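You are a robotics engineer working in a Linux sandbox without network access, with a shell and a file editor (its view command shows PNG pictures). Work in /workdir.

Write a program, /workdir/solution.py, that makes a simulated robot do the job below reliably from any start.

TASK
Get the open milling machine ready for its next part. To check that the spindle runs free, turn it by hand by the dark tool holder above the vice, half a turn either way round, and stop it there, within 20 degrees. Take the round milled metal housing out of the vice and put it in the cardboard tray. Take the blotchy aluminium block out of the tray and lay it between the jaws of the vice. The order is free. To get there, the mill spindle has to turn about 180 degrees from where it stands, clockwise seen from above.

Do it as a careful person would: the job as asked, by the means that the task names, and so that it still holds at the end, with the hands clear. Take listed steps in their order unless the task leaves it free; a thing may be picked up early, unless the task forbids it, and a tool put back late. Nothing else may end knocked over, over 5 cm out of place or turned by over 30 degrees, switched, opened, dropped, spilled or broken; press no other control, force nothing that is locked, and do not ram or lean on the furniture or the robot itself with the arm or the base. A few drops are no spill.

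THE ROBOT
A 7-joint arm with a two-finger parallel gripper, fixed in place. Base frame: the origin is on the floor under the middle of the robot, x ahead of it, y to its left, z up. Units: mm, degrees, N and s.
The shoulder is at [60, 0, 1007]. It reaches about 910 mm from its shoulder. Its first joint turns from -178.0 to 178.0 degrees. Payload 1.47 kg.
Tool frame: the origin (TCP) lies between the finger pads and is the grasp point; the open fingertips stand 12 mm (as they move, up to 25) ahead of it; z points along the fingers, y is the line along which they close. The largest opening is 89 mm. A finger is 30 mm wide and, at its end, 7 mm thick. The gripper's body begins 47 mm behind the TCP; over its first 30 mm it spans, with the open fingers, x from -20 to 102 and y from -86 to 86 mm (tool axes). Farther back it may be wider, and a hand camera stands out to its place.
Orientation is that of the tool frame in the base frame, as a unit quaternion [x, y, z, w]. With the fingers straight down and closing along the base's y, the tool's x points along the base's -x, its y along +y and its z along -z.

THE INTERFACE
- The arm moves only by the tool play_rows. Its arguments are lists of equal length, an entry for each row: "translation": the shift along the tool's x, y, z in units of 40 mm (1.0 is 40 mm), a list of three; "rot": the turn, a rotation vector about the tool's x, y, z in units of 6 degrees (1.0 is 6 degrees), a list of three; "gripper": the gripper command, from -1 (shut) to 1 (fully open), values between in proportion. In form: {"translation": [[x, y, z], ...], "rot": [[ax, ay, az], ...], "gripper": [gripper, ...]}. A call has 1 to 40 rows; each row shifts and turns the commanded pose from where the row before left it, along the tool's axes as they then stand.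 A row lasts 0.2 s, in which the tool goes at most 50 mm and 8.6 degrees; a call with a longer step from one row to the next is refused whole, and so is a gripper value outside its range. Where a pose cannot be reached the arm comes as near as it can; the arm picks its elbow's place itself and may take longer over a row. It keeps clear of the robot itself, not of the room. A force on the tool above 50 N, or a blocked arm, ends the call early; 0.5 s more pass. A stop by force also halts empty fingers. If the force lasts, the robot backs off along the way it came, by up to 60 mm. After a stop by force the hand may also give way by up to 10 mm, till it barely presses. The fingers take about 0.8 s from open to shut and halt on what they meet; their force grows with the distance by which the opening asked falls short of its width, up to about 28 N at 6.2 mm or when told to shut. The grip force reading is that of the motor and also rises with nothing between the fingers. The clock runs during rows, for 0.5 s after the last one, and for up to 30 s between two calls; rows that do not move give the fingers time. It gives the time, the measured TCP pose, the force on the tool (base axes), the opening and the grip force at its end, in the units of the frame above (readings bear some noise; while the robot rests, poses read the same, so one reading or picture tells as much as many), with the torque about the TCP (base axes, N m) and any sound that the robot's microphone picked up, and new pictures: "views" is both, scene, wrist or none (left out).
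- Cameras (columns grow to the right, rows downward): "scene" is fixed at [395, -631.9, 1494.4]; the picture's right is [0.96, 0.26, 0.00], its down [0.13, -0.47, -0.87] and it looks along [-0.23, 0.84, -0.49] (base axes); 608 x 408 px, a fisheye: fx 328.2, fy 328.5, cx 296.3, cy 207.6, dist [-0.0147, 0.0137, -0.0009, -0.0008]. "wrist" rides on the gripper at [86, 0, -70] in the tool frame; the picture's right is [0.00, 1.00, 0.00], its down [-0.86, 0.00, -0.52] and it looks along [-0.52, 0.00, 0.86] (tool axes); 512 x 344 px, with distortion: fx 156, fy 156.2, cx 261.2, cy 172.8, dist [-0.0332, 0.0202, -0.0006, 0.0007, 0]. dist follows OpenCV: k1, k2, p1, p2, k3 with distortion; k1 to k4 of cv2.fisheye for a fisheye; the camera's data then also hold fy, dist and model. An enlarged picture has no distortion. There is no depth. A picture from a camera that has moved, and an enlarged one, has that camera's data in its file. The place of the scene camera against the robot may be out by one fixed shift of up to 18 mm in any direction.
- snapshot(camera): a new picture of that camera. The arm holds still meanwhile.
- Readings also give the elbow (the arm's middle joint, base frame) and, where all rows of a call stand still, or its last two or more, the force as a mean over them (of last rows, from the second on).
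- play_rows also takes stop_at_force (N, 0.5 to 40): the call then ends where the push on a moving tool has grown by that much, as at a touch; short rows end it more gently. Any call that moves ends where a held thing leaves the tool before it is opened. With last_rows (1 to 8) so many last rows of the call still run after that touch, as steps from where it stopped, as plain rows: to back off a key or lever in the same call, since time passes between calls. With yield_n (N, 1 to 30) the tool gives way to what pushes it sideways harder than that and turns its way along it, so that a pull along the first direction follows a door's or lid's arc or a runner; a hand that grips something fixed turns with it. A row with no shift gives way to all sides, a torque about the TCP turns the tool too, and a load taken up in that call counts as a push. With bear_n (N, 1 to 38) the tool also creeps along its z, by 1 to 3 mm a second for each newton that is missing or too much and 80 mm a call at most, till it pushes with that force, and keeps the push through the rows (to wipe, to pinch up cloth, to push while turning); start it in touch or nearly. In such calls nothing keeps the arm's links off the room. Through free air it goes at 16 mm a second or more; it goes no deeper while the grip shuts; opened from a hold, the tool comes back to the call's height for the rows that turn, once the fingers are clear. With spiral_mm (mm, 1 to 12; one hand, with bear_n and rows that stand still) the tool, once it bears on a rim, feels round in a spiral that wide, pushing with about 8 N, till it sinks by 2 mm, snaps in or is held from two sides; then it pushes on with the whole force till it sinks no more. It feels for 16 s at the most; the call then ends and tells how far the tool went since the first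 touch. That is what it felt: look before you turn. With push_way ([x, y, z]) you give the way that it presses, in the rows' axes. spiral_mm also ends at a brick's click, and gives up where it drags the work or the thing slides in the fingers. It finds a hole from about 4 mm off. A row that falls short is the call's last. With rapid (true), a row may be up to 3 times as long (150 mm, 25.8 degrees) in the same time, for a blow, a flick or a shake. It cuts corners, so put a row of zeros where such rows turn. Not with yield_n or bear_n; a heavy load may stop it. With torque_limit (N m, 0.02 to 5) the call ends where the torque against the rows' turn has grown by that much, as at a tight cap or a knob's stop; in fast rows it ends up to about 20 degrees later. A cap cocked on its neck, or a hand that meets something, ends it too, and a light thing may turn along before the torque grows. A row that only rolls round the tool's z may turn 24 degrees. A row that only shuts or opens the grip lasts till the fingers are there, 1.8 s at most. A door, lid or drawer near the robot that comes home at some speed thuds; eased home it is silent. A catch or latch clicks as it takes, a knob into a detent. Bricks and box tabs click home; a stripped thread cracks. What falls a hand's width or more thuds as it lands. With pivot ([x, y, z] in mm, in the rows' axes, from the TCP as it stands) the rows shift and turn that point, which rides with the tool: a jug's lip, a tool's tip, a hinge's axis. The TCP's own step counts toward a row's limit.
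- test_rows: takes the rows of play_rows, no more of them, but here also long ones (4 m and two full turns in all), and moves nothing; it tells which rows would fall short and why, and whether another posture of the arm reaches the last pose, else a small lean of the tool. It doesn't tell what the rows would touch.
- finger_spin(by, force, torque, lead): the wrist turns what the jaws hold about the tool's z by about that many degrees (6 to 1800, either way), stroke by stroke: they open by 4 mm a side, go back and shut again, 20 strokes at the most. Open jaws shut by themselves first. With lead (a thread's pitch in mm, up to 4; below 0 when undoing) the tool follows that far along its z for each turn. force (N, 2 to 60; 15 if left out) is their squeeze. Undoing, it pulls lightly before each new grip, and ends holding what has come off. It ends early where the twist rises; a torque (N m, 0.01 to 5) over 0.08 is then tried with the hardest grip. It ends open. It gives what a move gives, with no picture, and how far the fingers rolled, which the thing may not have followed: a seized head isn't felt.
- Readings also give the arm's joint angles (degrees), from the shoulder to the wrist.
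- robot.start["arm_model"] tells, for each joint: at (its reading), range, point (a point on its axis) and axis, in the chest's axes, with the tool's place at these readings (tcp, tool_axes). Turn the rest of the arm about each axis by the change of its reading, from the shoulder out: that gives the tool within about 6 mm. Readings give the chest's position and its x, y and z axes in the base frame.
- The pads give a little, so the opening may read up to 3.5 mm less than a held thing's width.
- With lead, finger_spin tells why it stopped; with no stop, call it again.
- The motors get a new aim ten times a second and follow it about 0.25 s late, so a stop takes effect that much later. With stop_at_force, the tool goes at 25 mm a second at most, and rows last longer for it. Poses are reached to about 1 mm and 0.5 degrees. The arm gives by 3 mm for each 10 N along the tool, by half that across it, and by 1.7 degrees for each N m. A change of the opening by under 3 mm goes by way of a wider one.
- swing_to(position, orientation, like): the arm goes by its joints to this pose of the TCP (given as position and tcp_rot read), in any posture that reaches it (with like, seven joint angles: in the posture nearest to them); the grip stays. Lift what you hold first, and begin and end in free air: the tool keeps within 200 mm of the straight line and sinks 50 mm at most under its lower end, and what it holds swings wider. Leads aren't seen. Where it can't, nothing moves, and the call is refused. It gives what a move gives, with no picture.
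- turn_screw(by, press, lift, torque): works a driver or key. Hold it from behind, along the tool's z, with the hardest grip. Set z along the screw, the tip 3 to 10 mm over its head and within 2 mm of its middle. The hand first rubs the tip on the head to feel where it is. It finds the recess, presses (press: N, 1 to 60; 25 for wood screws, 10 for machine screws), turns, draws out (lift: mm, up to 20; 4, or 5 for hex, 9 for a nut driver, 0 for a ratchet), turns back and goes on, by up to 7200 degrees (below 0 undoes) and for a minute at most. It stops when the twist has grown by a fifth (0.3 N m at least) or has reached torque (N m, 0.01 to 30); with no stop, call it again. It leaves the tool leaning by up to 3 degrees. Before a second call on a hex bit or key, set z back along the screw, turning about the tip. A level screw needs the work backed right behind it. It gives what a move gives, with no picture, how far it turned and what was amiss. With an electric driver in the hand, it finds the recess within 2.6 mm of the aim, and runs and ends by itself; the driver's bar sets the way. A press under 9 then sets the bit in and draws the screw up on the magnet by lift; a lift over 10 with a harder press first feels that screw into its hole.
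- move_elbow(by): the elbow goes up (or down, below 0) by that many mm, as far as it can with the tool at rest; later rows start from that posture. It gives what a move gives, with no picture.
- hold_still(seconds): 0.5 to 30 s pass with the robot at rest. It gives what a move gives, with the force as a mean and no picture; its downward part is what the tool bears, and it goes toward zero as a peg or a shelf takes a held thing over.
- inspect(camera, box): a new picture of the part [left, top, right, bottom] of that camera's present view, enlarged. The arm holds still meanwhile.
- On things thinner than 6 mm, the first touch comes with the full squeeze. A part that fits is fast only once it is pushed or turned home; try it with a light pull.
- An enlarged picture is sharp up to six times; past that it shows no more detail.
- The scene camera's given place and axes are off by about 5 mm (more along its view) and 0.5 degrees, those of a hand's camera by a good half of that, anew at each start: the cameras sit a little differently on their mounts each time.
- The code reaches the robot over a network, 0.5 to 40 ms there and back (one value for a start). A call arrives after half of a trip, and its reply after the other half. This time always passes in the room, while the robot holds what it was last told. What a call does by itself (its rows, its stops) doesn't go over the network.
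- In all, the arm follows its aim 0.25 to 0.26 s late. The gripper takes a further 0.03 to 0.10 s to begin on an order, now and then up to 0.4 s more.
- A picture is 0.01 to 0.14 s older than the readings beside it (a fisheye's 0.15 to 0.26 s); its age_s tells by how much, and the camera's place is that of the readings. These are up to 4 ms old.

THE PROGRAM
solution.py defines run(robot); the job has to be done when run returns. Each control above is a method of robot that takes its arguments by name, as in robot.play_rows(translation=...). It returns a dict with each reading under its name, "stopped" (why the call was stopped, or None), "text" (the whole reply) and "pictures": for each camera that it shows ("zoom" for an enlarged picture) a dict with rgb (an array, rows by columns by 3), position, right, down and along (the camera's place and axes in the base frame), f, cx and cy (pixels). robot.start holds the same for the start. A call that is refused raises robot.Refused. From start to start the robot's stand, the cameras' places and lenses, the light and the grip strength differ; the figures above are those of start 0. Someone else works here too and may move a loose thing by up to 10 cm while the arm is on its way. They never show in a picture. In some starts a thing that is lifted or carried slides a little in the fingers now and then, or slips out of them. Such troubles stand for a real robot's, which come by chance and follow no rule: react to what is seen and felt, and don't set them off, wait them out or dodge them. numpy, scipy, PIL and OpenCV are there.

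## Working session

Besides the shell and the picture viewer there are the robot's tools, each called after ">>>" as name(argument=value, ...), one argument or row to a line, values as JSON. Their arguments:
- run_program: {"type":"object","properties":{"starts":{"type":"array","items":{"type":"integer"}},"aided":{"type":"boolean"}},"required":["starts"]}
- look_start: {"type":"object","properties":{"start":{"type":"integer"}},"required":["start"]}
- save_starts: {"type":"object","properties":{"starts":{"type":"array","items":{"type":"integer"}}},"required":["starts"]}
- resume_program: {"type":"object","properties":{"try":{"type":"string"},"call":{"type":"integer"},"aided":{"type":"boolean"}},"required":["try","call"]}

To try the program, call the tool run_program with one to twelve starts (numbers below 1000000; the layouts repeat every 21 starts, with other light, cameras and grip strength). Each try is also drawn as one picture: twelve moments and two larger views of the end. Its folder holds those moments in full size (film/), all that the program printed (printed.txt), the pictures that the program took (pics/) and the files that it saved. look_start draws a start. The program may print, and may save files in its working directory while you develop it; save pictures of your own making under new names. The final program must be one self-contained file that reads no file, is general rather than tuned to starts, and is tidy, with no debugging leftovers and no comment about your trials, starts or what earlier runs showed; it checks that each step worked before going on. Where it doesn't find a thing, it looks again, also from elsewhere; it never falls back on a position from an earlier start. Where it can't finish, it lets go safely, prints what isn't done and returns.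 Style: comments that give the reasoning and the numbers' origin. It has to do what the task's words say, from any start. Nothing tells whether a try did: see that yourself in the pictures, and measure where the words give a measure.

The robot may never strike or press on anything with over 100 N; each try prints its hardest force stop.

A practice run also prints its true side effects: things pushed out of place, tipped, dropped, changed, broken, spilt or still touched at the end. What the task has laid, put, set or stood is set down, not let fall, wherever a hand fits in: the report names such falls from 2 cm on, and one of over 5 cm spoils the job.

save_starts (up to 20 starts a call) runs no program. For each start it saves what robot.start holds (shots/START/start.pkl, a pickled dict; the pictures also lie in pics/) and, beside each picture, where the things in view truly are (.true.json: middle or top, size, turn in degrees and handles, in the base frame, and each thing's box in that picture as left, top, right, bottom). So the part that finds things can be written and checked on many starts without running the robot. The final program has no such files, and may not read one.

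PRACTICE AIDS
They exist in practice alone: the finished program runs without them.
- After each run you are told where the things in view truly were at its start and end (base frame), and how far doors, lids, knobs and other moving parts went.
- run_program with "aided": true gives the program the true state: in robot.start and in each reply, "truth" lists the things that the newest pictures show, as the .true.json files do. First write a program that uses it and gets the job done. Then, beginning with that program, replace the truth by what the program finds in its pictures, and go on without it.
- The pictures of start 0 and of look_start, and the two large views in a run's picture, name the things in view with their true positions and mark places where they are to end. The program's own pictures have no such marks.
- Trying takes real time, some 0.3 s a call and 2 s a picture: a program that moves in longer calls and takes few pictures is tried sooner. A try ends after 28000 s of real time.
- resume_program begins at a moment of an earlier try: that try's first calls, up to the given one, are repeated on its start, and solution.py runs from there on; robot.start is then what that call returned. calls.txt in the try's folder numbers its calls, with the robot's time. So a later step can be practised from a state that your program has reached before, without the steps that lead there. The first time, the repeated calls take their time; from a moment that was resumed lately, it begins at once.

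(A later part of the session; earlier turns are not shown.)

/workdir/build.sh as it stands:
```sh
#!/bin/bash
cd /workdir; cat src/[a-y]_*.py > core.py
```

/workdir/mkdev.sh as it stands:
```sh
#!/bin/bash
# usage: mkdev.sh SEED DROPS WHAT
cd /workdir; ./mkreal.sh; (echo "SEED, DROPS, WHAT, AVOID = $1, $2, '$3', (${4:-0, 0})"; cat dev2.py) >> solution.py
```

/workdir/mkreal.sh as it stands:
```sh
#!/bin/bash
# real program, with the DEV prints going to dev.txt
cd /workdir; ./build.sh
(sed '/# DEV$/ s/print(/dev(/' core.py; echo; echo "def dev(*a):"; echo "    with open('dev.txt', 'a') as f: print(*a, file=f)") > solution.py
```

```bash
cd /workdir && ls runs/037_start40 runs/054_start40; cat runs/037_start40/printed.txt; grep -v examine runs/037_start40/dev.txt | tail -20; sed -n 108,123p runs/037_start40/calls.txt; awk '$1>280 && $1<312' runs/054_start40/joints.txt; cat dev2.py | head -60
```

```text
runs/037_start40:
calls.txt
dev.txt
film
film.png
pics
printed.txt
solution.py
state.pkl

runs/054_start40:
calls.txt
dev.txt
film
film.png
joints.txt
pics
printed.txt
solution.py
Trying again: DROP
Trying again: DROP
Trying again: DROP
FAILED the block was not found 311.8
found housing [-686. -441.  -49.] 114 tilt 2 0.9 t 88.4
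  stop [-696. -436.  -42.] -26 45 dz -4.9
grasp [-695. -436.  -37.] -26 50.9 0.98 dz -0.5
at [-696. -435.   85.]
tray [-753. -451.  -64.] 434
  confirm 0.88 miss 0.0 dz -2.3
found housing [-692. -438.  -51.] 100 tilt 2 0.88 t 129.2
  stop [-700. -432.  -42.] -40 45 dz -2.2
grasp [-699. -431.  -37.] -40 51.1 0.97 dz 2.9
touch -1.4
tray [-753. -452.  -64.] 436
  confirm 0.89 miss 0.7 dz -2.3
found housing [-753. -540.  -52.] 49 tilt 0 0.89 t 170.0
tray [-753. -452.  -65.] 435
  confirm 0.97 miss 0.0 dz 1.0
found block [-751. -417.  -47.] 4 tilt 3 0.97 t 176.2
  stop [-751. -422.  -45.] -86 30 dz -5.4
grasp [-751. -421.  -38.] -86 63.7 0.96 dz 1.6
at [ 2. -2. 87.]
changes [(47, 3, 20, 0.63), (-83, -327, 20, 0.34), (-103, -197, 40, 0.28), (-123, -117, 20, 0.19), (-253, -417, -20, 0.18), (-143, -427, -100, 0.15)]
108 176.2 s play_rows
109 176.2 s inspect
110 183.4 s play_rows
111 183.4 s inspect
112 185.6 s play_rows
113 187.7 s play_rows
114 188.4 s play_rows
115 189.9 s play_rows
116 191.0 s play_rows
117 197.5 s play_rows
118 198.8 s play_rows
119 199.9 s play_rows
120 201.1 s play_rows
121 205.0 s play_rows
122 207.2 s swing_to
123 210.1 s play_rows
280.7 4 [ 57.  13.  15. 105.  11.  35. -27.] [ 114.  103. 1280.] [ 249.  610. 1014.]
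282.3 1 [ 56.  14.  16. 108.  12.  31. -28.] [ 116.  110. 1280.] [251. 609. 986.]
283.9 3 [ 56.  14.  16. 108.  12.  30. -28.] [ 118.  112. 1276.] [251. 609. 986.]
285.4 3 [ 56.  14.  16. 108.  12.  30. -28.] [ 118.  112. 1276.] [251. 609. 986.]
286.3 2 [ 56.  13.  16. 105.  11.  35. -27.] [ 112.  101. 1286.] [ 251.  609. 1015.]
288.6 9 [ 78.  16.   0.  97. -28.  47.  59.] [  89.  129. 1274.] [ 250.  610. 1015.]
290.3 1 [ 78.  18.   0.  99. -30.  44.  61.] [  91.  136. 1271.] [250. 611. 986.]
292.4 3 [ 78.  18.   0.  99. -30.  44.  61.] [  90.  135. 1270.] [250. 612. 986.]
294.5 8 [ 48.   9.  27. 121.  43.   5.   8.] [ 105.   86. 1288.] [ 256.  601. 1004.]
296.1 1 [ 47.  11.  30. 121.  46.   2.   4.] [ 112.   94. 1284.] [256. 601. 989.]
296.8 1 [ 48.  11.  29. 121.  45.   3.   6.] [ 108.   93. 1284.] [257. 601. 993.]
298.6 3 [ 48.  11.  28. 121.  44.   3.   6.] [ 108.   93. 1284.] [256. 602. 993.]
300.2 2 [ 50.   8.  26. 120.  40.   6.  11.] [ 102.   83. 1291.] [ 256.  602. 1014.]
302.6 9 [ 54.   5.  19. 115.  -3.  30.   2.] [  91.   72. 1297.] [ 240.  573. 1015.]
303.3 1 [ 54.   5.  19. 115.  -3.  30.   2.] [  93.   70. 1293.] [ 238.  574. 1014.]
304.4 2 [ 53.  -8.  19. 130.   6.  28.  -4.] [  50.   16. 1303.] [ 219.  507. 1012.]
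309.9 5 [ 51.  17.  19.  98.  19.  44. -50.] [ 129.  112. 1271.] [ 257.  612. 1016.]
311.1 1 [ 50.  18.  19.  99.  20.  42. -52.] [ 135.  116. 1269.] [262. 612. 998.]


# ---- dev harness: lets go of the part on purpose somewhere on the route, to practise the recovery
import pickle, random
def run(robot):
    job = Job(robot); arm = job.arm
    random.seed(int(abs(robot.start["position"][0]) * 1000 + robot.start["pictures"]["wrist"]["rgb"].sum()) + SEED)
    attempt(job.find_bearings, 3)
    job.nut = job.vice.at(0, 0, 325)
    drops = {"left": DROPS}
    plain = job.travel
    def travel(goal):
        if not (arm.carrying and drops["left"]):
            return plain(goal)
        start, end = arm.pose.at_height(job.travel_height), goal.at_height(job.travel_height)
        if np.linalg.norm(start.origin - end.origin) <= 60:
            return plain(goal)
        else:
            drops["left"] -= 1
            way = [start, *job.route(job.drawn_in(start), job.drawn_in(end)), end, goal]
        rows, last, us = [], arm.pose, []
        for g in way:
            shift, rotation = last.local(g.origin), turn_between(last.axes, g.axes)
            count = max(1, int(np.ceil(max(np.linalg.norm(shift) / SPEED, np.linalg.norm(rotation) / TURN_SPEED) / ROW_TIME)))
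            rows += [(shift @ turn(rotation * i / count) / count, rotation / count) for i in range(count)]
            us += [job.vice.local(last.origin + (g.origin - last.origin) * i / count)[0] for i in range(count)]
            last = g
        ok = [i for i in range(1, min(len(rows) - 1, 38)) if not AVOID[0] < us[i + 1] < AVOID[1]]
        k = random.choice(ok or [1])
        rows = rows[:k + 2]
        grip = [-1.0] * k + [2 * (arm.width + 12) / FULL_OPENING - 1] * (len(rows) - k)
        arm.reading = robot.play_rows(translation=[(s / ROW_SHIFT).tolist() for s, _ in rows], rot=[(r / ROW_TURN).tolist() for _, r in rows], gripper=grip)
        arm.carrying = False
        arm.grip(FULL_OPENING)
        raise Slipped("DROP")
    job.travel = travel
    def pick(part, frame, plain_pick=job.pick):
        return plain_pick(part, frame)
    try:
        if WHAT == "housing":
            job.note_surroundings(); job.look_at_tray()
            job.transfer(HOUSING, job.vice.at(0, 0, 17), job.lower_into_tray, job.lies_in_tray)
            drops["left"] = DROPS
            job.load()
        else:
            drops["left"] = 0
            job.unload()
            drops["left"] = DROPS
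            job.load()
    except Trouble as t:
        print("FAILED", t, arm.reading["time"])
    pickle.dump(dict(vice=(job.vice.origin, job.vice.axes), err=arm.mount_error), open("state.pkl", "wb"))
```

```bash
cd /workdir && ./mkreal.sh; cp -r src src_bak4
```

```text
(no output)
```

>>> run_program(
  starts=[151,152,153,154,155,156,157,158,159,160,229,250],
)

```text
start 151: the program ran to its end; ended at 193 s after 133 calls; force stops 0; side effects: none; picture: runs/055_start151/film.png
truly, at the start (base frame, mm): mill spindle middle [502.0, 290.0, 1273.0], turned to 0.0 degrees (shut 0.0, open 360.0); milled metal housing middle [497.0, 285.0, 944.0], turned -135.0 degrees; cardboard tray middle [289.0, -561.0, 886.0], turned -136.0 degrees; tarnished aluminium block middle [268.0, -540.0, 873.0], turned -135.0 degrees; machine vice top [502.0, 290.0, 930.0], turned -135.0 degrees
truly, at the end (base frame, mm): mill spindle middle [502.0, 290.0, 1272.0], turned to 178.4 degrees (shut 0.0, open 360.0); milled metal housing middle [347.0, -621.0, 871.0], turned 144.0 degrees; cardboard tray middle [289.0, -561.0, 886.0], turned -136.0 degrees; tarnished aluminium block middle [505.0, 292.0, 940.0], turned -45.0 degrees; machine vice top [502.0, 290.0, 930.0], turned -135.0 degrees; vice jaw middle [541.0, 329.0, 935.0], slid to 0.0 (shut 0.0, open 19.0); vice valve middle [14.0, 368.0, 1070.0], turned to 0.0 degrees (shut 0.0, open 90.0)
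truly, parts that move: mill spindle turns from 0 (shut) to 360 (open) degrees: 0 at the start, 0 to 178.4 on the way, 178.4 at the end; console run button slides from 0 (shut) to 2 (open) mm: -0 at the start, -0 to -0 on the way, -0 at the end; vice jaw slides from 0 (shut) to 19 (open) mm: 0 at the start, 0 to 0 on the way, 0 at the end; spindle head slides from 0 (shut) to 250 (open) mm: 0 at the start, 0 to 1 on the way, 1 at the end; vice valve turns from 0 (shut) to 90 (open) degrees: 0 at the start, 0 to 0 on the way, 0 at the end
The machine is ready.

start 152: the program ran to its end; ended at 195 s after 134 calls; force stops 0; side effects: none; picture: runs/055_start152/film.png
truly, at the start (base frame, mm): mill spindle middle [467.0, 325.0, 1273.0], turned to 0.0 degrees (shut 0.0, open 360.0); milled metal housing middle [462.0, 320.0, 944.0], turned -135.0 degrees; cardboard tray middle [253.0, -526.0, 886.0], turned -136.0 degrees; tarnished aluminium block middle [233.0, -505.0, 873.0], turned -135.0 degrees; machine vice top [467.0, 325.0, 930.0], turned -135.0 degrees; screen console middle [327.0, -201.0, 902.0], turned -135.0 degrees; console run button middle [311.0, -325.0, 940.0], slid to -0.0 (shut 0.0, open 2.0); braided console lead middle [178.0, -187.0, 845.0]
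truly, at the end (base frame, mm): mill spindle middle [467.0, 325.0, 1271.0], turned to 180.5 degrees (shut 0.0, open 360.0); milled metal housing middle [308.0, -583.0, 871.0], turned 145.0 degrees; cardboard tray middle [254.0, -526.0, 886.0], turned -136.0 degrees; tarnished aluminium block middle [469.0, 326.0, 940.0], turned -45.0 degrees; machine vice top [467.0, 325.0, 930.0], turned -135.0 degrees; vice jaw middle [505.0, 364.0, 935.0], slid to 0.0 (shut 0.0, open 19.0)
truly, parts that move: mill spindle turns from 0 (shut) to 360 (open) degrees: 0 at the start, 0 to 180.5 on the way, 180.5 at the end; console run button slides from 0 (shut) to 2 (open) mm: -0 at the start, -0 to -0 on the way, -0 at the end; vice jaw slides from 0 (shut) to 19 (open) mm: 0 at the start, 0 to 0 on the way, 0 at the end; spindle head slides from 0 (shut) to 250 (open) mm: 0 at the start, 0 to 1.2 on the way, 1.2 at the end
The machine is ready.

start 153: the program ran to its end; ended at 230 s after 157 calls; force stops 0; side effects: none; picture: runs/055_start153/film.png
truly, at the start (base frame, mm): mill spindle middle [431.0, 361.0, 1273.0], turned to 0.0 degrees (shut 0.0, open 360.0); milled metal housing middle [426.0, 355.0, 944.0], turned -135.0 degrees; cardboard tray middle [218.0, -491.0, 886.0], turned -136.0 degrees; tarnished aluminium block middle [197.0, -469.0, 873.0], turned -135.0 degrees; machine vice top [431.0, 361.0, 930.0], turned -135.0 degrees; screen console middle [292.0, -166.0, 902.0], turned -135.0 degrees; console run button middle [276.0, -290.0, 940.0], slid to -0.0 (shut 0.0, open 2.0)
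truly, at the end (base frame, mm): mill spindle middle [431.0, 361.0, 1272.0], turned to 178.2 degrees (shut 0.0, open 360.0); milled metal housing middle [275.0, -549.0, 871.0], turned 134.0 degrees; cardboard tray middle [218.0, -491.0, 886.0], turned -136.0 degrees; tarnished aluminium block middle [430.0, 360.0, 940.0], turned -45.0 degrees; machine vice top [431.0, 361.0, 930.0], turned -135.0 degrees; vice jaw middle [470.0, 399.0, 935.0], slid to 0.0 (shut 0.0, open 19.0); vice valve middle [-57.0, 438.0, 1070.0], turned to 0.0 degrees (shut 0.0, open 90.0)
truly, parts that move: mill spindle turns from 0 (shut) to 360 (open) degrees: 0 at the start, 0 to 178.2 on the way, 178.2 at the end; console run button slides from 0 (shut) to 2 (open) mm: -0 at the start, -0 to -0 on the way, -0 at the end; vice jaw slides from 0 (shut) to 19 (open) mm: 0 at the start, 0 to 0 on the way, 0 at the end; vice valve turns from 0 (shut) to 90 (open) degrees: 0 at the start, 0 to 0 on the way, 0 at the end; spindle head slides from 0 (shut) to 250 (open) mm: 0 at the start, 0 to 0.9 on the way, 0.9 at the end
Trying again: the part slipped out of the fingers
The machine is ready.

start 154: the program ran to its end; ended at 192 s after 133 calls; force stops 0; side effects: none; picture: runs/055_start154/film.png
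truly, at the start (base frame, mm): mill spindle middle [502.0, 290.0, 1273.0], turned to 0.0 degrees (shut 0.0, open 360.0); milled metal housing middle [497.0, 285.0, 944.0], turned -135.0 degrees; cardboard tray middle [289.0, -561.0, 886.0], turned -136.0 degrees; tarnished aluminium block middle [268.0, -540.0, 873.0], turned -135.0 degrees; machine vice top [502.0, 290.0, 930.0], turned -135.0 degrees
truly, at the end (base frame, mm): mill spindle middle [502.0, 290.0, 1272.0], turned to 178.5 degrees (shut 0.0, open 360.0); milled metal housing middle [346.0, -622.0, 871.0], turned 144.0 degrees; cardboard tray middle [289.0, -561.0, 886.0], turned -136.0 degrees; tarnished aluminium block middle [501.0, 289.0, 940.0], turned -45.0 degrees; machine vice top [502.0, 290.0, 930.0], turned -135.0 degrees; vice jaw middle [541.0, 329.0, 935.0], slid to 0.0 (shut 0.0, open 19.0); vice valve middle [14.0, 368.0, 1070.0], turned to 0.0 degrees (shut 0.0, open 90.0)
truly, parts that move: mill spindle turns from 0 (shut) to 360 (open) degrees: 0 at the start, -0.5 to 178.5 on the way, 178.5 at the end; console run button slides from 0 (shut) to 2 (open) mm: -0 at the start, -0 to -0 on the way, -0 at the end; vice jaw slides from 0 (shut) to 19 (open) mm: 0 at the start, 0 to 0 on the way, 0 at the end; spindle head slides from 0 (shut) to 250 (open) mm: 0 at the start, 0 to 0.9 on the way, 0.9 at the end; vice valve turns from 0 (shut) to 90 (open) degrees: 0 at the start, 0 to 0 on the way, 0 at the end
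The machine is ready.

start 155: the program ran to its end; ended at 193 s after 133 calls; force stops 0; side effects: none; picture: runs/055_start155/film.png
truly, at the start (base frame, mm): mill spindle middle [467.0, 325.0, 1273.0], turned to 0.0 degrees (shut 0.0, open 360.0); milled metal housing middle [462.0, 320.0, 944.0], turned -135.0 degrees; cardboard tray middle [253.0, -526.0, 886.0], turned -136.0 degrees; tarnished aluminium block middle [233.0, -505.0, 873.0], turned -135.0 degrees; machine vice top [467.0, 325.0, 930.0], turned -135.0 degrees; screen console middle [327.0, -201.0, 902.0], turned -135.0 degrees; console run button middle [311.0, -325.0, 940.0], slid to -0.0 (shut 0.0, open 2.0); braided console lead middle [178.0, -187.0, 845.0]
truly, at the end (base frame, mm): mill spindle middle [467.0, 325.0, 1272.0], turned to 178.8 degrees (shut 0.0, open 360.0); milled metal housing middle [312.0, -587.0, 871.0], turned 144.0 degrees; cardboard tray middle [254.0, -526.0, 886.0], turned -136.0 degrees; tarnished aluminium block middle [466.0, 329.0, 940.0], turned -45.0 degrees; machine vice top [467.0, 325.0, 930.0], turned -135.0 degrees; vice jaw middle [505.0, 364.0, 935.0], slid to 0.0 (shut 0.0, open 19.0); cycle start button middle [-18.0, 407.0, 1290.0], slid to -0.0 (shut 0.0, open 4.0)
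truly, parts that move: mill spindle turns from 0 (shut) to 360 (open) degrees: 0 at the start, 0 to 178.8 on the way, 178.8 at the end; console run button slides from 0 (shut) to 2 (open) mm: -0 at the start, -0 to -0 on the way, -0 at the end; vice jaw slides from 0 (shut) to 19 (open) mm: 0 at the start, 0 to 0 on the way, 0 at the end; spindle head slides from 0 (shut) to 250 (open) mm: 0 at the start, 0 to 0.9 on the way, 0.9 at the end; cycle start button slides from 0 (shut) to 4 (open) mm: -0 at the start, -0 to -0 on the way, -0 at the end
The machine is ready.

start 156: the program ran to its end; ended at 199 s after 134 calls; force stops 0; side effects: none; picture: runs/055_start156/film.png
truly, at the start (base frame, mm): mill spindle middle [431.0, 361.0, 1273.0], turned to 0.0 degrees (shut 0.0, open 360.0); milled metal housing middle [426.0, 356.0, 944.0], turned -135.0 degrees; cardboard tray middle [218.0, -491.0, 886.0], turned -136.0 degrees; tarnished aluminium block middle [197.0, -469.0, 873.0], turned -135.0 degrees; machine vice top [431.0, 361.0, 930.0], turned -135.0 degrees; spindle head middle [524.0, 454.0, 1506.0], slid to 0.0 (shut 0.0, open 250.0)
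truly, at the end (base frame, mm): mill spindle middle [431.0, 361.0, 1272.0], turned to 178.1 degrees (shut 0.0, open 360.0); milled metal housing middle [277.0, -545.0, 871.0], turned 135.0 degrees; cardboard tray middle [218.0, -491.0, 886.0], turned -136.0 degrees; tarnished aluminium block middle [433.0, 362.0, 940.0], turned -45.0 degrees; machine vice top [431.0, 361.0, 930.0], turned -135.0 degrees; vice jaw middle [470.0, 399.0, 935.0], slid to 0.0 (shut 0.0, open 19.0)
truly, parts that move: mill spindle turns from 0 (shut) to 360 (open) degrees: 0 at the start, 0 to 178.1 on the way, 178.1 at the end; spindle head slides from 0 (shut) to 250 (open) mm: 0 at the start, 0 to 0.9 on the way, 0.9 at the end; console run button slides from 0 (shut) to 2 (open) mm: -0 at the start, -0 to -0 on the way, -0 at the end; vice jaw slides from 0 (shut) to 19 (open) mm: 0 at the start, 0 to 0 on the way, 0 at the end; vice valve turns from 0 (shut) to 90 (open) degrees: 0 at the start, 0 to 0 on the way, 0 at the end
The machine is ready.

start 157: the program ran to its end; ended at 197 s after 134 calls; force stops 0; side effects: none; picture: runs/055_start157/film.png
truly, at the start (base frame, mm): mill spindle middle [502.0, 290.0, 1273.0], turned to 0.0 degrees (shut 0.0, open 360.0); milled metal housing middle [497.0, 285.0, 944.0], turned -135.0 degrees; cardboard tray middle [289.0, -561.0, 886.0], turned -136.0 degrees; tarnished aluminium block middle [268.0, -540.0, 873.0], turned -135.0 degrees; machine vice top [502.0, 290.0, 930.0], turned -135.0 degrees; screen console middle [362.0, -237.0, 902.0], turned -135.0 degrees; console run button middle [346.0, -361.0, 940.0], slid to -0.0 (shut 0.0, open 2.0); braided console lead middle [213.0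, -222.0, 845.0]
truly, at the end (base frame, mm): mill spindle middle [502.0, 290.0, 1272.0], turned to 180.1 degrees (shut 0.0, open 360.0); milled metal housing middle [345.0, -622.0, 871.0], turned 145.0 degrees; cardboard tray middle [289.0, -561.0, 886.0], turned -136.0 degrees; tarnished aluminium block middle [502.0, 289.0, 940.0], turned -45.0 degrees; machine vice top [502.0, 290.0, 930.0], turned -135.0 degrees; vice jaw middle [541.0, 329.0, 935.0], slid to 0.0 (shut 0.0, open 19.0); vice valve middle [14.0, 368.0, 1070.0], turned to 0.0 degrees (shut 0.0, open 90.0); cycle start button middle [18.0, 371.0, 1290.0], slid to -0.0 (shut 0.0, open 4.0)
truly, parts that move: mill spindle turns from 0 (shut) to 360 (open) degrees: 0 at the start, 0 to 180.1 on the way, 180.1 at the end; console run button slides from 0 (shut) to 2 (open) mm: -0 at the start, -0 to -0 on the way, -0 at the end; vice jaw slides from 0 (shut) to 19 (open) mm: 0 at the start, 0 to 0 on the way, 0 at the end; vice valve turns from 0 (shut) to 90 (open) degrees: 0 at the start, 0 to 0 on the way, 0 at the end; cycle start button slides from 0 (shut) to 4 (open) mm: -0 at the start, -0 to -0 on the way, -0 at the end; spindle head slides from 0 (shut) to 250 (open) mm: 0 at the start, 0 to 0.9 on the way, 0.9 at the end
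The machine is ready.

start 158: the program ran to its end; ended at 194 s after 133 calls; force stops 0; side effects: none; picture: runs/055_start158/film.png
truly, at the start (base frame, mm): mill spindle middle [467.0, 325.0, 1273.0], turned to 0.0 degrees (shut 0.0, open 360.0); milled metal housing middle [462.0, 320.0, 944.0], turned -135.0 degrees; cardboard tray middle [253.0, -526.0, 886.0], turned -136.0 degrees; tarnished aluminium block middle [233.0, -505.0, 873.0], turned -135.0 degrees; machine vice top [467.0, 325.0, 930.0], turned -135.0 degrees; screen console middle [327.0, -201.0, 902.0], turned -135.0 degrees; console run button middle [311.0, -325.0, 940.0], slid to -0.0 (shut 0.0, open 2.0); braided console lead middle [178.0, -187.0, 845.0]
truly, at the end (base frame, mm): mill spindle middle [467.0, 325.0, 1272.0], turned to 178.3 degrees (shut 0.0, open 360.0); milled metal housing middle [311.0, -584.0, 871.0], turned 145.0 degrees; cardboard tray middle [254.0, -526.0, 886.0], turned -136.0 degrees; tarnished aluminium block middle [466.0, 325.0, 940.0], turned -45.0 degrees; machine vice top [467.0, 325.0, 930.0], turned -135.0 degrees; vice jaw middle [505.0, 364.0, 935.0], slid to 0.0 (shut 0.0, open 19.0); cycle start button middle [-18.0, 407.0, 1290.0], slid to -0.0 (shut 0.0, open 4.0)
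truly, parts that move: mill spindle turns from 0 (shut) to 360 (open) degrees: 0 at the start, 0 to 178.3 on the way, 178.3 at the end; console run button slides from 0 (shut) to 2 (open) mm: -0 at the start, -0 to -0 on the way, -0 at the end; vice jaw slides from 0 (shut) to 19 (open) mm: 0 at the start, 0 to 0 on the way, 0 at the end; spindle head slides from 0 (shut) to 250 (open) mm: 0 at the start, 0 to 0.9 on the way, 0.9 at the end; cycle start button slides from 0 (shut) to 4 (open) mm: -0 at the start, -0 to -0 on the way, -0 at the end
The machine is ready.

start 159: the program ran to its end; ended at 191 s after 133 calls; force stops 0; side effects: none; picture: runs/055_start159/film.png
truly, at the start (base frame, mm): mill spindle middle [467.0, 325.0, 1273.0], turned to 0.0 degrees (shut 0.0, open 360.0); milled metal housing middle [462.0, 320.0, 944.0], turned -135.0 degrees; cardboard tray middle [254.0, -526.0, 886.0], turned -136.0 degrees; tarnished aluminium block middle [233.0, -505.0, 873.0], turned -135.0 degrees; machine vice top [467.0, 325.0, 930.0], turned -135.0 degrees
truly, at the end (base frame, mm): milled metal housing middle [311.0, -584.0, 871.0], turned 145.0 degrees; cardboard tray middle [254.0, -526.0, 886.0], turned -136.0 degrees; tarnished aluminium block middle [468.0, 325.0, 940.0], turned -45.0 degrees; machine vice top [467.0, 325.0, 930.0], turned -135.0 degrees; vice jaw middle [505.0, 364.0, 935.0], slid to 0.0 (shut 0.0, open 19.0); cycle start button middle [-18.0, 407.0, 1290.0], slid to -0.0 (shut 0.0, open 4.0)
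truly, parts that move: mill spindle turns from 0 (shut) to 360 (open) degrees: 0 at the start, 0 to 179.4 on the way, 179 at the end; console run button slides from 0 (shut) to 2 (open) mm: -0 at the start, -0 to -0 on the way, -0 at the end; vice jaw slides from 0 (shut) to 19 (open) mm: 0 at the start, 0 to 0 on the way, 0 at the end; spindle head slides from 0 (shut) to 250 (open) mm: 0 at the start, 0 to 0.9 on the way, 0.9 at the end; cycle start button slides from 0 (shut) to 4 (open) mm: -0 at the start, -0 to -0 on the way, -0 at the end
The machine is ready.

start 160: the program ran to its end; ended at 244 s after 158 calls; force stops 0; side effects: none; picture: runs/055_start160/film.png
truly, at the start (base frame, mm): mill spindle middle [467.0, 325.0, 1273.0], turned to 0.0 degrees (shut 0.0, open 360.0); milled metal housing middle [462.0, 320.0, 944.0], turned -135.0 degrees; cardboard tray middle [254.0, -526.0, 886.0], turned -136.0 degrees; tarnished aluminium block middle [233.0, -505.0, 873.0], turned -135.0 degrees; machine vice top [467.0, 325.0, 930.0], turned -135.0 degrees
truly, at the end (base frame, mm): mill spindle middle [467.0, 325.0, 1272.0], turned to 179.0 degrees (shut 0.0, open 360.0); milled metal housing middle [149.0, -427.0, 871.0], turned 164.0 degrees; cardboard tray middle [254.0, -526.0, 886.0], turned -136.0 degrees; tarnished aluminium block middle [466.0, 325.0, 940.0], turned -44.0 degrees; machine vice top [467.0, 325.0, 930.0], turned -135.0 degrees; vice jaw middle [505.0, 364.0, 935.0], slid to 0.0 (shut 0.0, open 19.0); cycle start button middle [-18.0, 407.0, 1290.0], slid to -0.0 (shut 0.0, open 4.0)
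truly, parts that move: mill spindle turns from 0 (shut) to 360 (open) degrees: 0 at the start, 0 to 179 on the way, 179 at the end; console run button slides from 0 (shut) to 2 (open) mm: -0 at the start, -0 to -0 on the way, -0 at the end; vice jaw slides from 0 (shut) to 19 (open) mm: 0 at the start, 0 to 0 on the way, 0 at the end; cycle start button slides from 0 (shut) to 4 (open) mm: -0 at the start, -0 to -0 on the way, -0 at the end; spindle head slides from 0 (shut) to 250 (open) mm: 0 at the start, 0 to 0.9 on the way, 0.9 at the end
Trying again: the part slipped out of the fingers
The machine is ready.

start 229: the program ran to its end; ended at 195 s after 132 calls; force stops 0; side effects: none; picture: runs/055_start229/film.png
truly, at the start (base frame, mm): mill spindle middle [250.0, 610.0, 1273.0], turned to 0.0 degrees (shut 0.0, open 360.0); milled metal housing middle [250.0, 603.0, 944.0], turned -90.0 degrees; cardboard tray middle [701.0, -143.0, 886.0], turned -91.0 degrees; tarnished aluminium block middle [671.0, -143.0, 873.0], turned -90.0 degrees; machine vice top [250.0, 610.0, 930.0], turned -90.0 degrees
truly, at the end (base frame, mm): mill spindle middle [250.0, 610.0, 1271.0], turned to 183.1 degrees (shut 0.0, open 360.0); milled metal housing middle [781.0, -145.0, 871.0], turned -163.0 degrees; cardboard tray middle [701.0, -143.0, 886.0], turned -91.0 degrees; tarnished aluminium block middle [249.0, 611.0, 940.0], turned 0.0 degrees; machine vice top [250.0, 610.0, 930.0], turned -90.0 degrees; vice valve middle [-150.0, 320.0, 1070.0], turned to 0.0 degrees (shut 0.0, open 90.0); vice jaw middle [250.0, 665.0, 935.0], slid to 0.0 (shut 0.0, open 19.0); program dial middle [-260.0, 319.0, 1165.0], turned to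 0.0 degrees (shut 0.0, open 90.0); work light switch middle [-260.0, 318.0, 1060.0], turned to 0.0 degrees (shut 0.0, open 90.0); coolant reservoir lid middle [-150.0, 287.0, 826.0], turned to -0.0 degrees (shut 0.0, open 92.0)
truly, parts that move: mill spindle turns from 0 (shut) to 360 (open) degrees: 0 at the start, 0 to 183.1 on the way, 183.1 at the end; console run button slides from 0 (shut) to 2 (open) mm: -0 at the start, -0 to -0 on the way, -0 at the end; vice valve turns from 0 (shut) to 90 (open) degrees: 0 at the start, 0 to 0 on the way, 0 at the end; vice jaw slides from 0 (shut) to 19 (open) mm: 0 at the start, 0 to 0 on the way, 0 at the end; program dial turns from 0 (shut) to 90 (open) degrees: 0 at the start, 0 to 0 on the way, 0 at the end; work light switch turns from 0 (shut) to 90 (open) degrees: 0 at the start, 0 to 0 on the way, 0 at the end; coolant reservoir lid turns from 0 (shut) to 92 (open) degrees: -0 at the start, -0 to -0 on the way, -0 at the end; spindle head slides from 0 (shut) to 250 (open) mm: 0 at the start, 0 to 1.3 on the way, 1.3 at the end
The machine is ready.

start 250: the program ran to its end; ended at 199 s after 147 calls; force stops 0; side effects: none; picture: runs/055_start250/film.png
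truly, at the start (base frame, mm): mill spindle middle [250.0, 610.0, 1273.0], turned to 0.0 degrees (shut 0.0, open 360.0); milled metal housing middle [250.0, 603.0, 944.0], turned -90.0 degrees; cardboard tray middle [701.0, -143.0, 886.0], turned -91.0 degrees; tarnished aluminium block middle [671.0, -142.0, 873.0], turned -90.0 degrees; machine vice top [250.0, 610.0, 930.0], turned -90.0 degrees; braided console lead middle [408.0, 44.0, 845.0]; console run button middle [600.0, 40.0, 940.0], slid to -0.0 (shut 0.0, open 2.0); screen console middle [524.0, 139.0, 902.0], turned -90.0 degrees
truly, at the end (base frame, mm): mill spindle middle [250.0, 610.0, 1272.0], turned to 179.4 degrees (shut 0.0, open 360.0); milled metal housing middle [785.0, -145.0, 871.0], turned -161.0 degrees; cardboard tray middle [701.0, -143.0, 886.0], turned -91.0 degrees; tarnished aluminium block middle [249.0, 611.0, 940.0], turned 0.0 degrees; machine vice top [250.0, 610.0, 930.0], turned -90.0 degrees; vice valve middle [-150.0, 320.0, 1070.0], turned to 0.0 degrees (shut 0.0, open 90.0); vice jaw middle [250.0, 665.0, 935.0], slid to 0.0 (shut 0.0, open 19.0); program dial middle [-260.0, 319.0, 1165.0], turned to 0.0 degrees (shut 0.0, open 90.0); coolant reservoir lid middle [-150.0, 287.0, 826.0], turned to -0.0 degrees (shut 0.0, open 92.0)
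truly, parts that move: mill spindle turns from 0 (shut) to 360 (open) degrees: 0 at the start, 0 to 179.4 on the way, 179.4 at the end; console run button slides from 0 (shut) to 2 (open) mm: -0 at the start, -0 to -0 on the way, -0 at the end; vice valve turns from 0 (shut) to 90 (open) degrees: 0 at the start, 0 to 0 on the way, 0 at the end; vice jaw slides from 0 (shut) to 19 (open) mm: 0 at the start, 0 to 0 on the way, 0 at the end; work light switch turns from 0 (shut) to 90 (open) degrees: 0 at the start, 0 to 0 on the way, 0 at the end; coolant reservoir lid turns from 0 (shut) to 92 (open) degrees: -0 at the start, -0 to -0 on the way, -0 at the end; spindle head slides from 0 (shut) to 250 (open) mm: 0 at the start, 0 to 0.9 on the way, 0.9 at the end; program dial turns from 0 (shut) to 90 (open) degrees: 0 at the start, 0 to 0 on the way, 0 at the end
The machine is ready.
```

```bash
cd /workdir; cat runs/055_start250/dev.txt; echo; grep -v examine runs/055_start160/dev.txt; echo; grep -v examine runs/055_start153/dev.txt; grep -h "^things" runs/055*/dev.txt | sort | uniq -c | sort -rn | head -30; grep -l "UNTWIST\|SWING BY\|SHORT" runs/055*/dev.txt
```

```text
vice [250.6 610.2 929.1] 89.9 5 0.12
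nut [ -0.  -0. 327.]
turned 180 182
tray [-752. -454.  -66.] 437
things [[-751.0, -422.0, -66.0]]
  examine 114.1 [ 0.  0. 17.] 35 0.9
  examine 115.4 [ 1. -0. 22.] 15 0.78
  confirm 0.78 miss 0.3 dz -3.0
found housing [ 1. -0. 19.] 180 tilt 2 0.78 t 115.4
  examine 121.8 [ 1. -0. 19.] 15 0.88
  stop [ 2. -1. 25.] -21 30 dz -4.5
grasp [ 2. -1. 30.] -21 51.3 0.88 dz 0.5
touch -1.7
tray [-752. -453.  -66.] 437
things [[-751.0, -423.0, -66.0], [-752.0, -537.0, -66.0]]
  examine 153.4 [-753. -543.  -49.] 35 0.99
  examine 154.7 [-752. -543.  -49.] 15 0.94
  confirm 0.94 miss 0.1 dz -0.8
found housing [-752. -543.  -50.] 109 tilt 1 0.94 t 154.7
tray [-752. -453.  -66.] 437
things [[-751.0, -423.0, -66.0], [-753.0, -537.0, -66.0]]
  examine 158.9 [-752. -453.  -47.] 35 0.97
  examine 160.1 [-752. -422.  -48.] 15 0.97
  confirm 0.97 miss 0.5 dz -0.1
found block [-752. -422.  -48.] 0 tilt 3 0.97 t 160.1
  examine 167.9 [-752. -422.  -48.] 15 0.95
  stop [-752. -426.  -46.] -90 30 dz -4.9
grasp [-752. -426.  -40.] -90 63.7 0.95 dz 0.4
touch 10.0
  examine 193.0 [ 0.  0. 19.] 35 0.92
  examine 194.1 [ 1.  0. 21.] 15 0.93
  confirm 0.93 miss 0.2 dz -0.8
found block [ 1.  0. 20.] -90 tilt 1 0.93 t 194.1

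vice [466.6 324.7 928.7] 45.4 5 0.13
nut [  1.  -1. 325.]
turned 180 179
tray [-755. -447.  -61.] 430
things [[-755.0, -416.0, -61.0]]
  confirm 0.86 miss 0.9 dz -2.4
found housing [ 1. -0. 20.] 180 tilt 2 0.86 t 109.0
  stop [ 4. -2. 25.] -11 30 dz -4.7
grasp [ 4. -1. 31.] -11 50.7 0.93 dz 0.5
at [-753. -538.  -14.]
tray [-756. -448.  -61.] 432
things [[-755.0, -417.0, -61.0], [-755.0, -527.0, -61.0]]
  confirm 0.97 miss 0.8 dz -2.0
found housing [-755. -536.  -51.] 101 tilt 1 0.97 t 160.3
  stop [-756. -538.  -42.] -109 30 dz -3.6
grasp [-756. -538.  -38.] -109 50.8 0.97 dz 0.4
touch -6.6
tray [-755. -446.  -61.] 431
things [[-755.0, -417.0, -61.0], [-757.0, -312.0, -61.0]]
  confirm 0.99 miss 0.4 dz -0.0
found housing [-755. -310.  -49.] 119 tilt 1 0.99 t 199.8
tray [-755. -447.  -63.] 433
things [[-755.0, -416.0, -63.0], [-757.0, -312.0, -63.0]]
  confirm 0.97 miss 0.1 dz -0.8
found block [-755. -417.  -49.] 0 tilt 3 0.97 t 206.2
  stop [-756. -420.  -45.] -90 30 dz -3.8
grasp [-755. -420.  -39.] -90 63.8 0.96 dz 2.5
touch 11.2
  confirm 0.94 miss 0.3 dz 0.2
found block [-1. -0. 20.] 91 tilt 1 0.94 t 239.6

vice [431.8 361.2 928.7] 45.1 5 0.5
nut [  1.  -1. 327.]
turned 180 176
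tray [-754. -451.  -65.] 436
things [[-753.0, -421.0, -65.0]]
  confirm 0.86 miss 0.7 dz -0.7
found housing [ 1.  0. 21.] 180 tilt 2 0.86 t 104.2
  stop [ 3. -1. 26.] 0 30 dz -5.3
grasp [ 3. -2. 30.] 0 50.8 0.94 dz -0.8
touch 5.2
UNTWIST 138.1 [32.9, -16.9, -100.4, 119.2, -2.2, 24.9, -25.7] [-57.6, 4.0, -13.5, 117.6, 32.9, 29.4, -50.2]
tray [-754. -451.  -61.] 430
things [[-754.0, -420.0, -61.0], [-755.0, -530.0, -61.0]]
  confirm 0.95 miss 0.2 dz 1.5
found housing [-756. -539.  -48.] 89 tilt 1 0.95 t 146.7
tray [-753. -450.  -63.] 429
things [[-753.0, -421.0, -63.0], [-755.0, -530.0, -63.0]]
  confirm 0.97 miss 0.7 dz 0.2
found block [-756. -421.  -49.] 0 tilt 3 0.97 t 152.8
  stop [-754. -424.  -45.] -90 30 dz -2.6
grasp [-754. -424.  -39.] -90 63.4 0.96 dz 2.9
at [-754. -424.   49.]
tray [-753. -450.  -64.] 434
things [[-753.0, -424.0, -64.0], [-755.0, -531.0, -64.0]]
  confirm 0.97 miss 0.4 dz -3.0
found block [-755. -424.  -51.] -3 tilt 1 0.97 t 192.9
  stop [-753. -429.  -45.] -93 30 dz -1.4
grasp [-754. -428.  -39.] -93 63.4 0.96 dz 4.8
touch 16.1
  confirm 0.94 miss 1.1 dz -5.6
found block [-1.  0. 14.] 90 tilt 1 0.94 t 227.1
      2 things [[-751.0, -423.0, -66.0], [-753.0, -537.0, -66.0]]
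      1 things [[-755.0, -422.0, -62.0], [-756.0, -535.0, -62.0]]
      1 things [[-755.0, -419.0, -61.0], [-756.0, -526.0, -61.0]]
      1 things [[-755.0, -418.0, -61.0]]
      1 things [[-755.0, -418.0, -61.0], [-756.0, -526.0, -61.0]]
      1 things [[-755.0, -417.0, -61.0], [-757.0, -312.0, -61.0]]
      1 things [[-755.0, -417.0, -61.0], [-755.0, -527.0, -61.0]]
      1 things [[-755.0, -416.0, -63.0], [-757.0, -312.0, -63.0]]
      1 things [[-755.0, -416.0, -61.0]]
      1 things [[-754.0, -423.0, -63.0]]
      1 things [[-754.0, -422.0, -65.0], [-755.0, -535.0, -65.0]]
      1 things [[-754.0, -420.0, -61.0], [-755.0, -530.0, -61.0]]
      1 things [[-753.0, -424.0, -64.0], [-755.0, -531.0, -64.0]]
      1 things [[-753.0, -421.0, -65.0]]
      1 things [[-753.0, -421.0, -63.0], [-755.0, -530.0, -63.0]]
      1 things [[-753.0, -420.0, -62.0], [-752.0, -532.0, -62.0]]
      1 things [[-753.0, -420.0, -61.0]]
      1 things [[-752.0, -424.0, -64.0], [-753.0, -536.0, -64.0]]
      1 things [[-752.0, -424.0, -62.0]]
      1 things [[-752.0, -424.0, -62.0], [-754.0, -536.0, -62.0]]
      1 things [[-752.0, -422.0, -64.0], [-753.0, -532.0, -64.0]]
      1 things [[-752.0, -422.0, -62.0]]
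      1 things [[-752.0, -421.0, -64.0]]
      1 things [[-752.0, -421.0, -64.0], [-753.0, -532.0, -64.0]]
      1 things [[-752.0, -420.0, -61.0]]
      1 things [[-752.0, -420.0, -61.0], [-752.0, -531.0, -61.0]]
      1 things [[-752.0, -420.0, -61.0], [-750.0, -530.0, -61.0]]
      1 things [[-752.0, -420.0, -61.0], [-749.0, -529.0, -61.0]]
      1 things [[-751.0, -424.0, -66.0]]
      1 things [[-751.0, -424.0, -63.0], [-753.0, -536.0, -63.0]]
runs/055_start152/dev.txt
runs/055_start153/dev.txt
runs/055_start156/dev.txt
runs/055_start157/dev.txt
```

View /workdir/runs/055_start160/film.png

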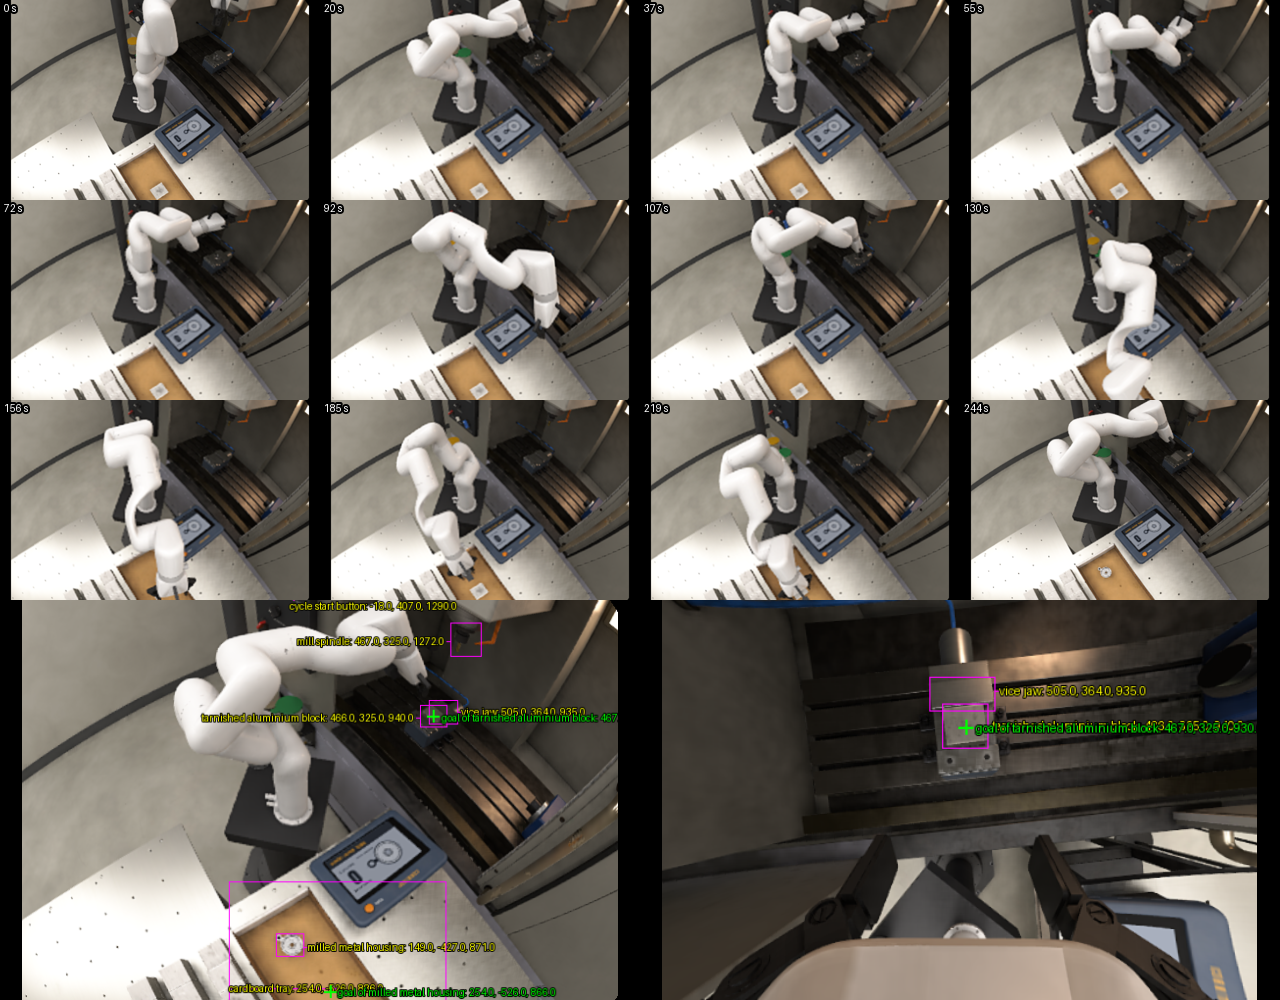

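```bash
cd /workdir && ./mkdev.sh 11 2 housing "-420, -130"
```

```text
(no output)
```

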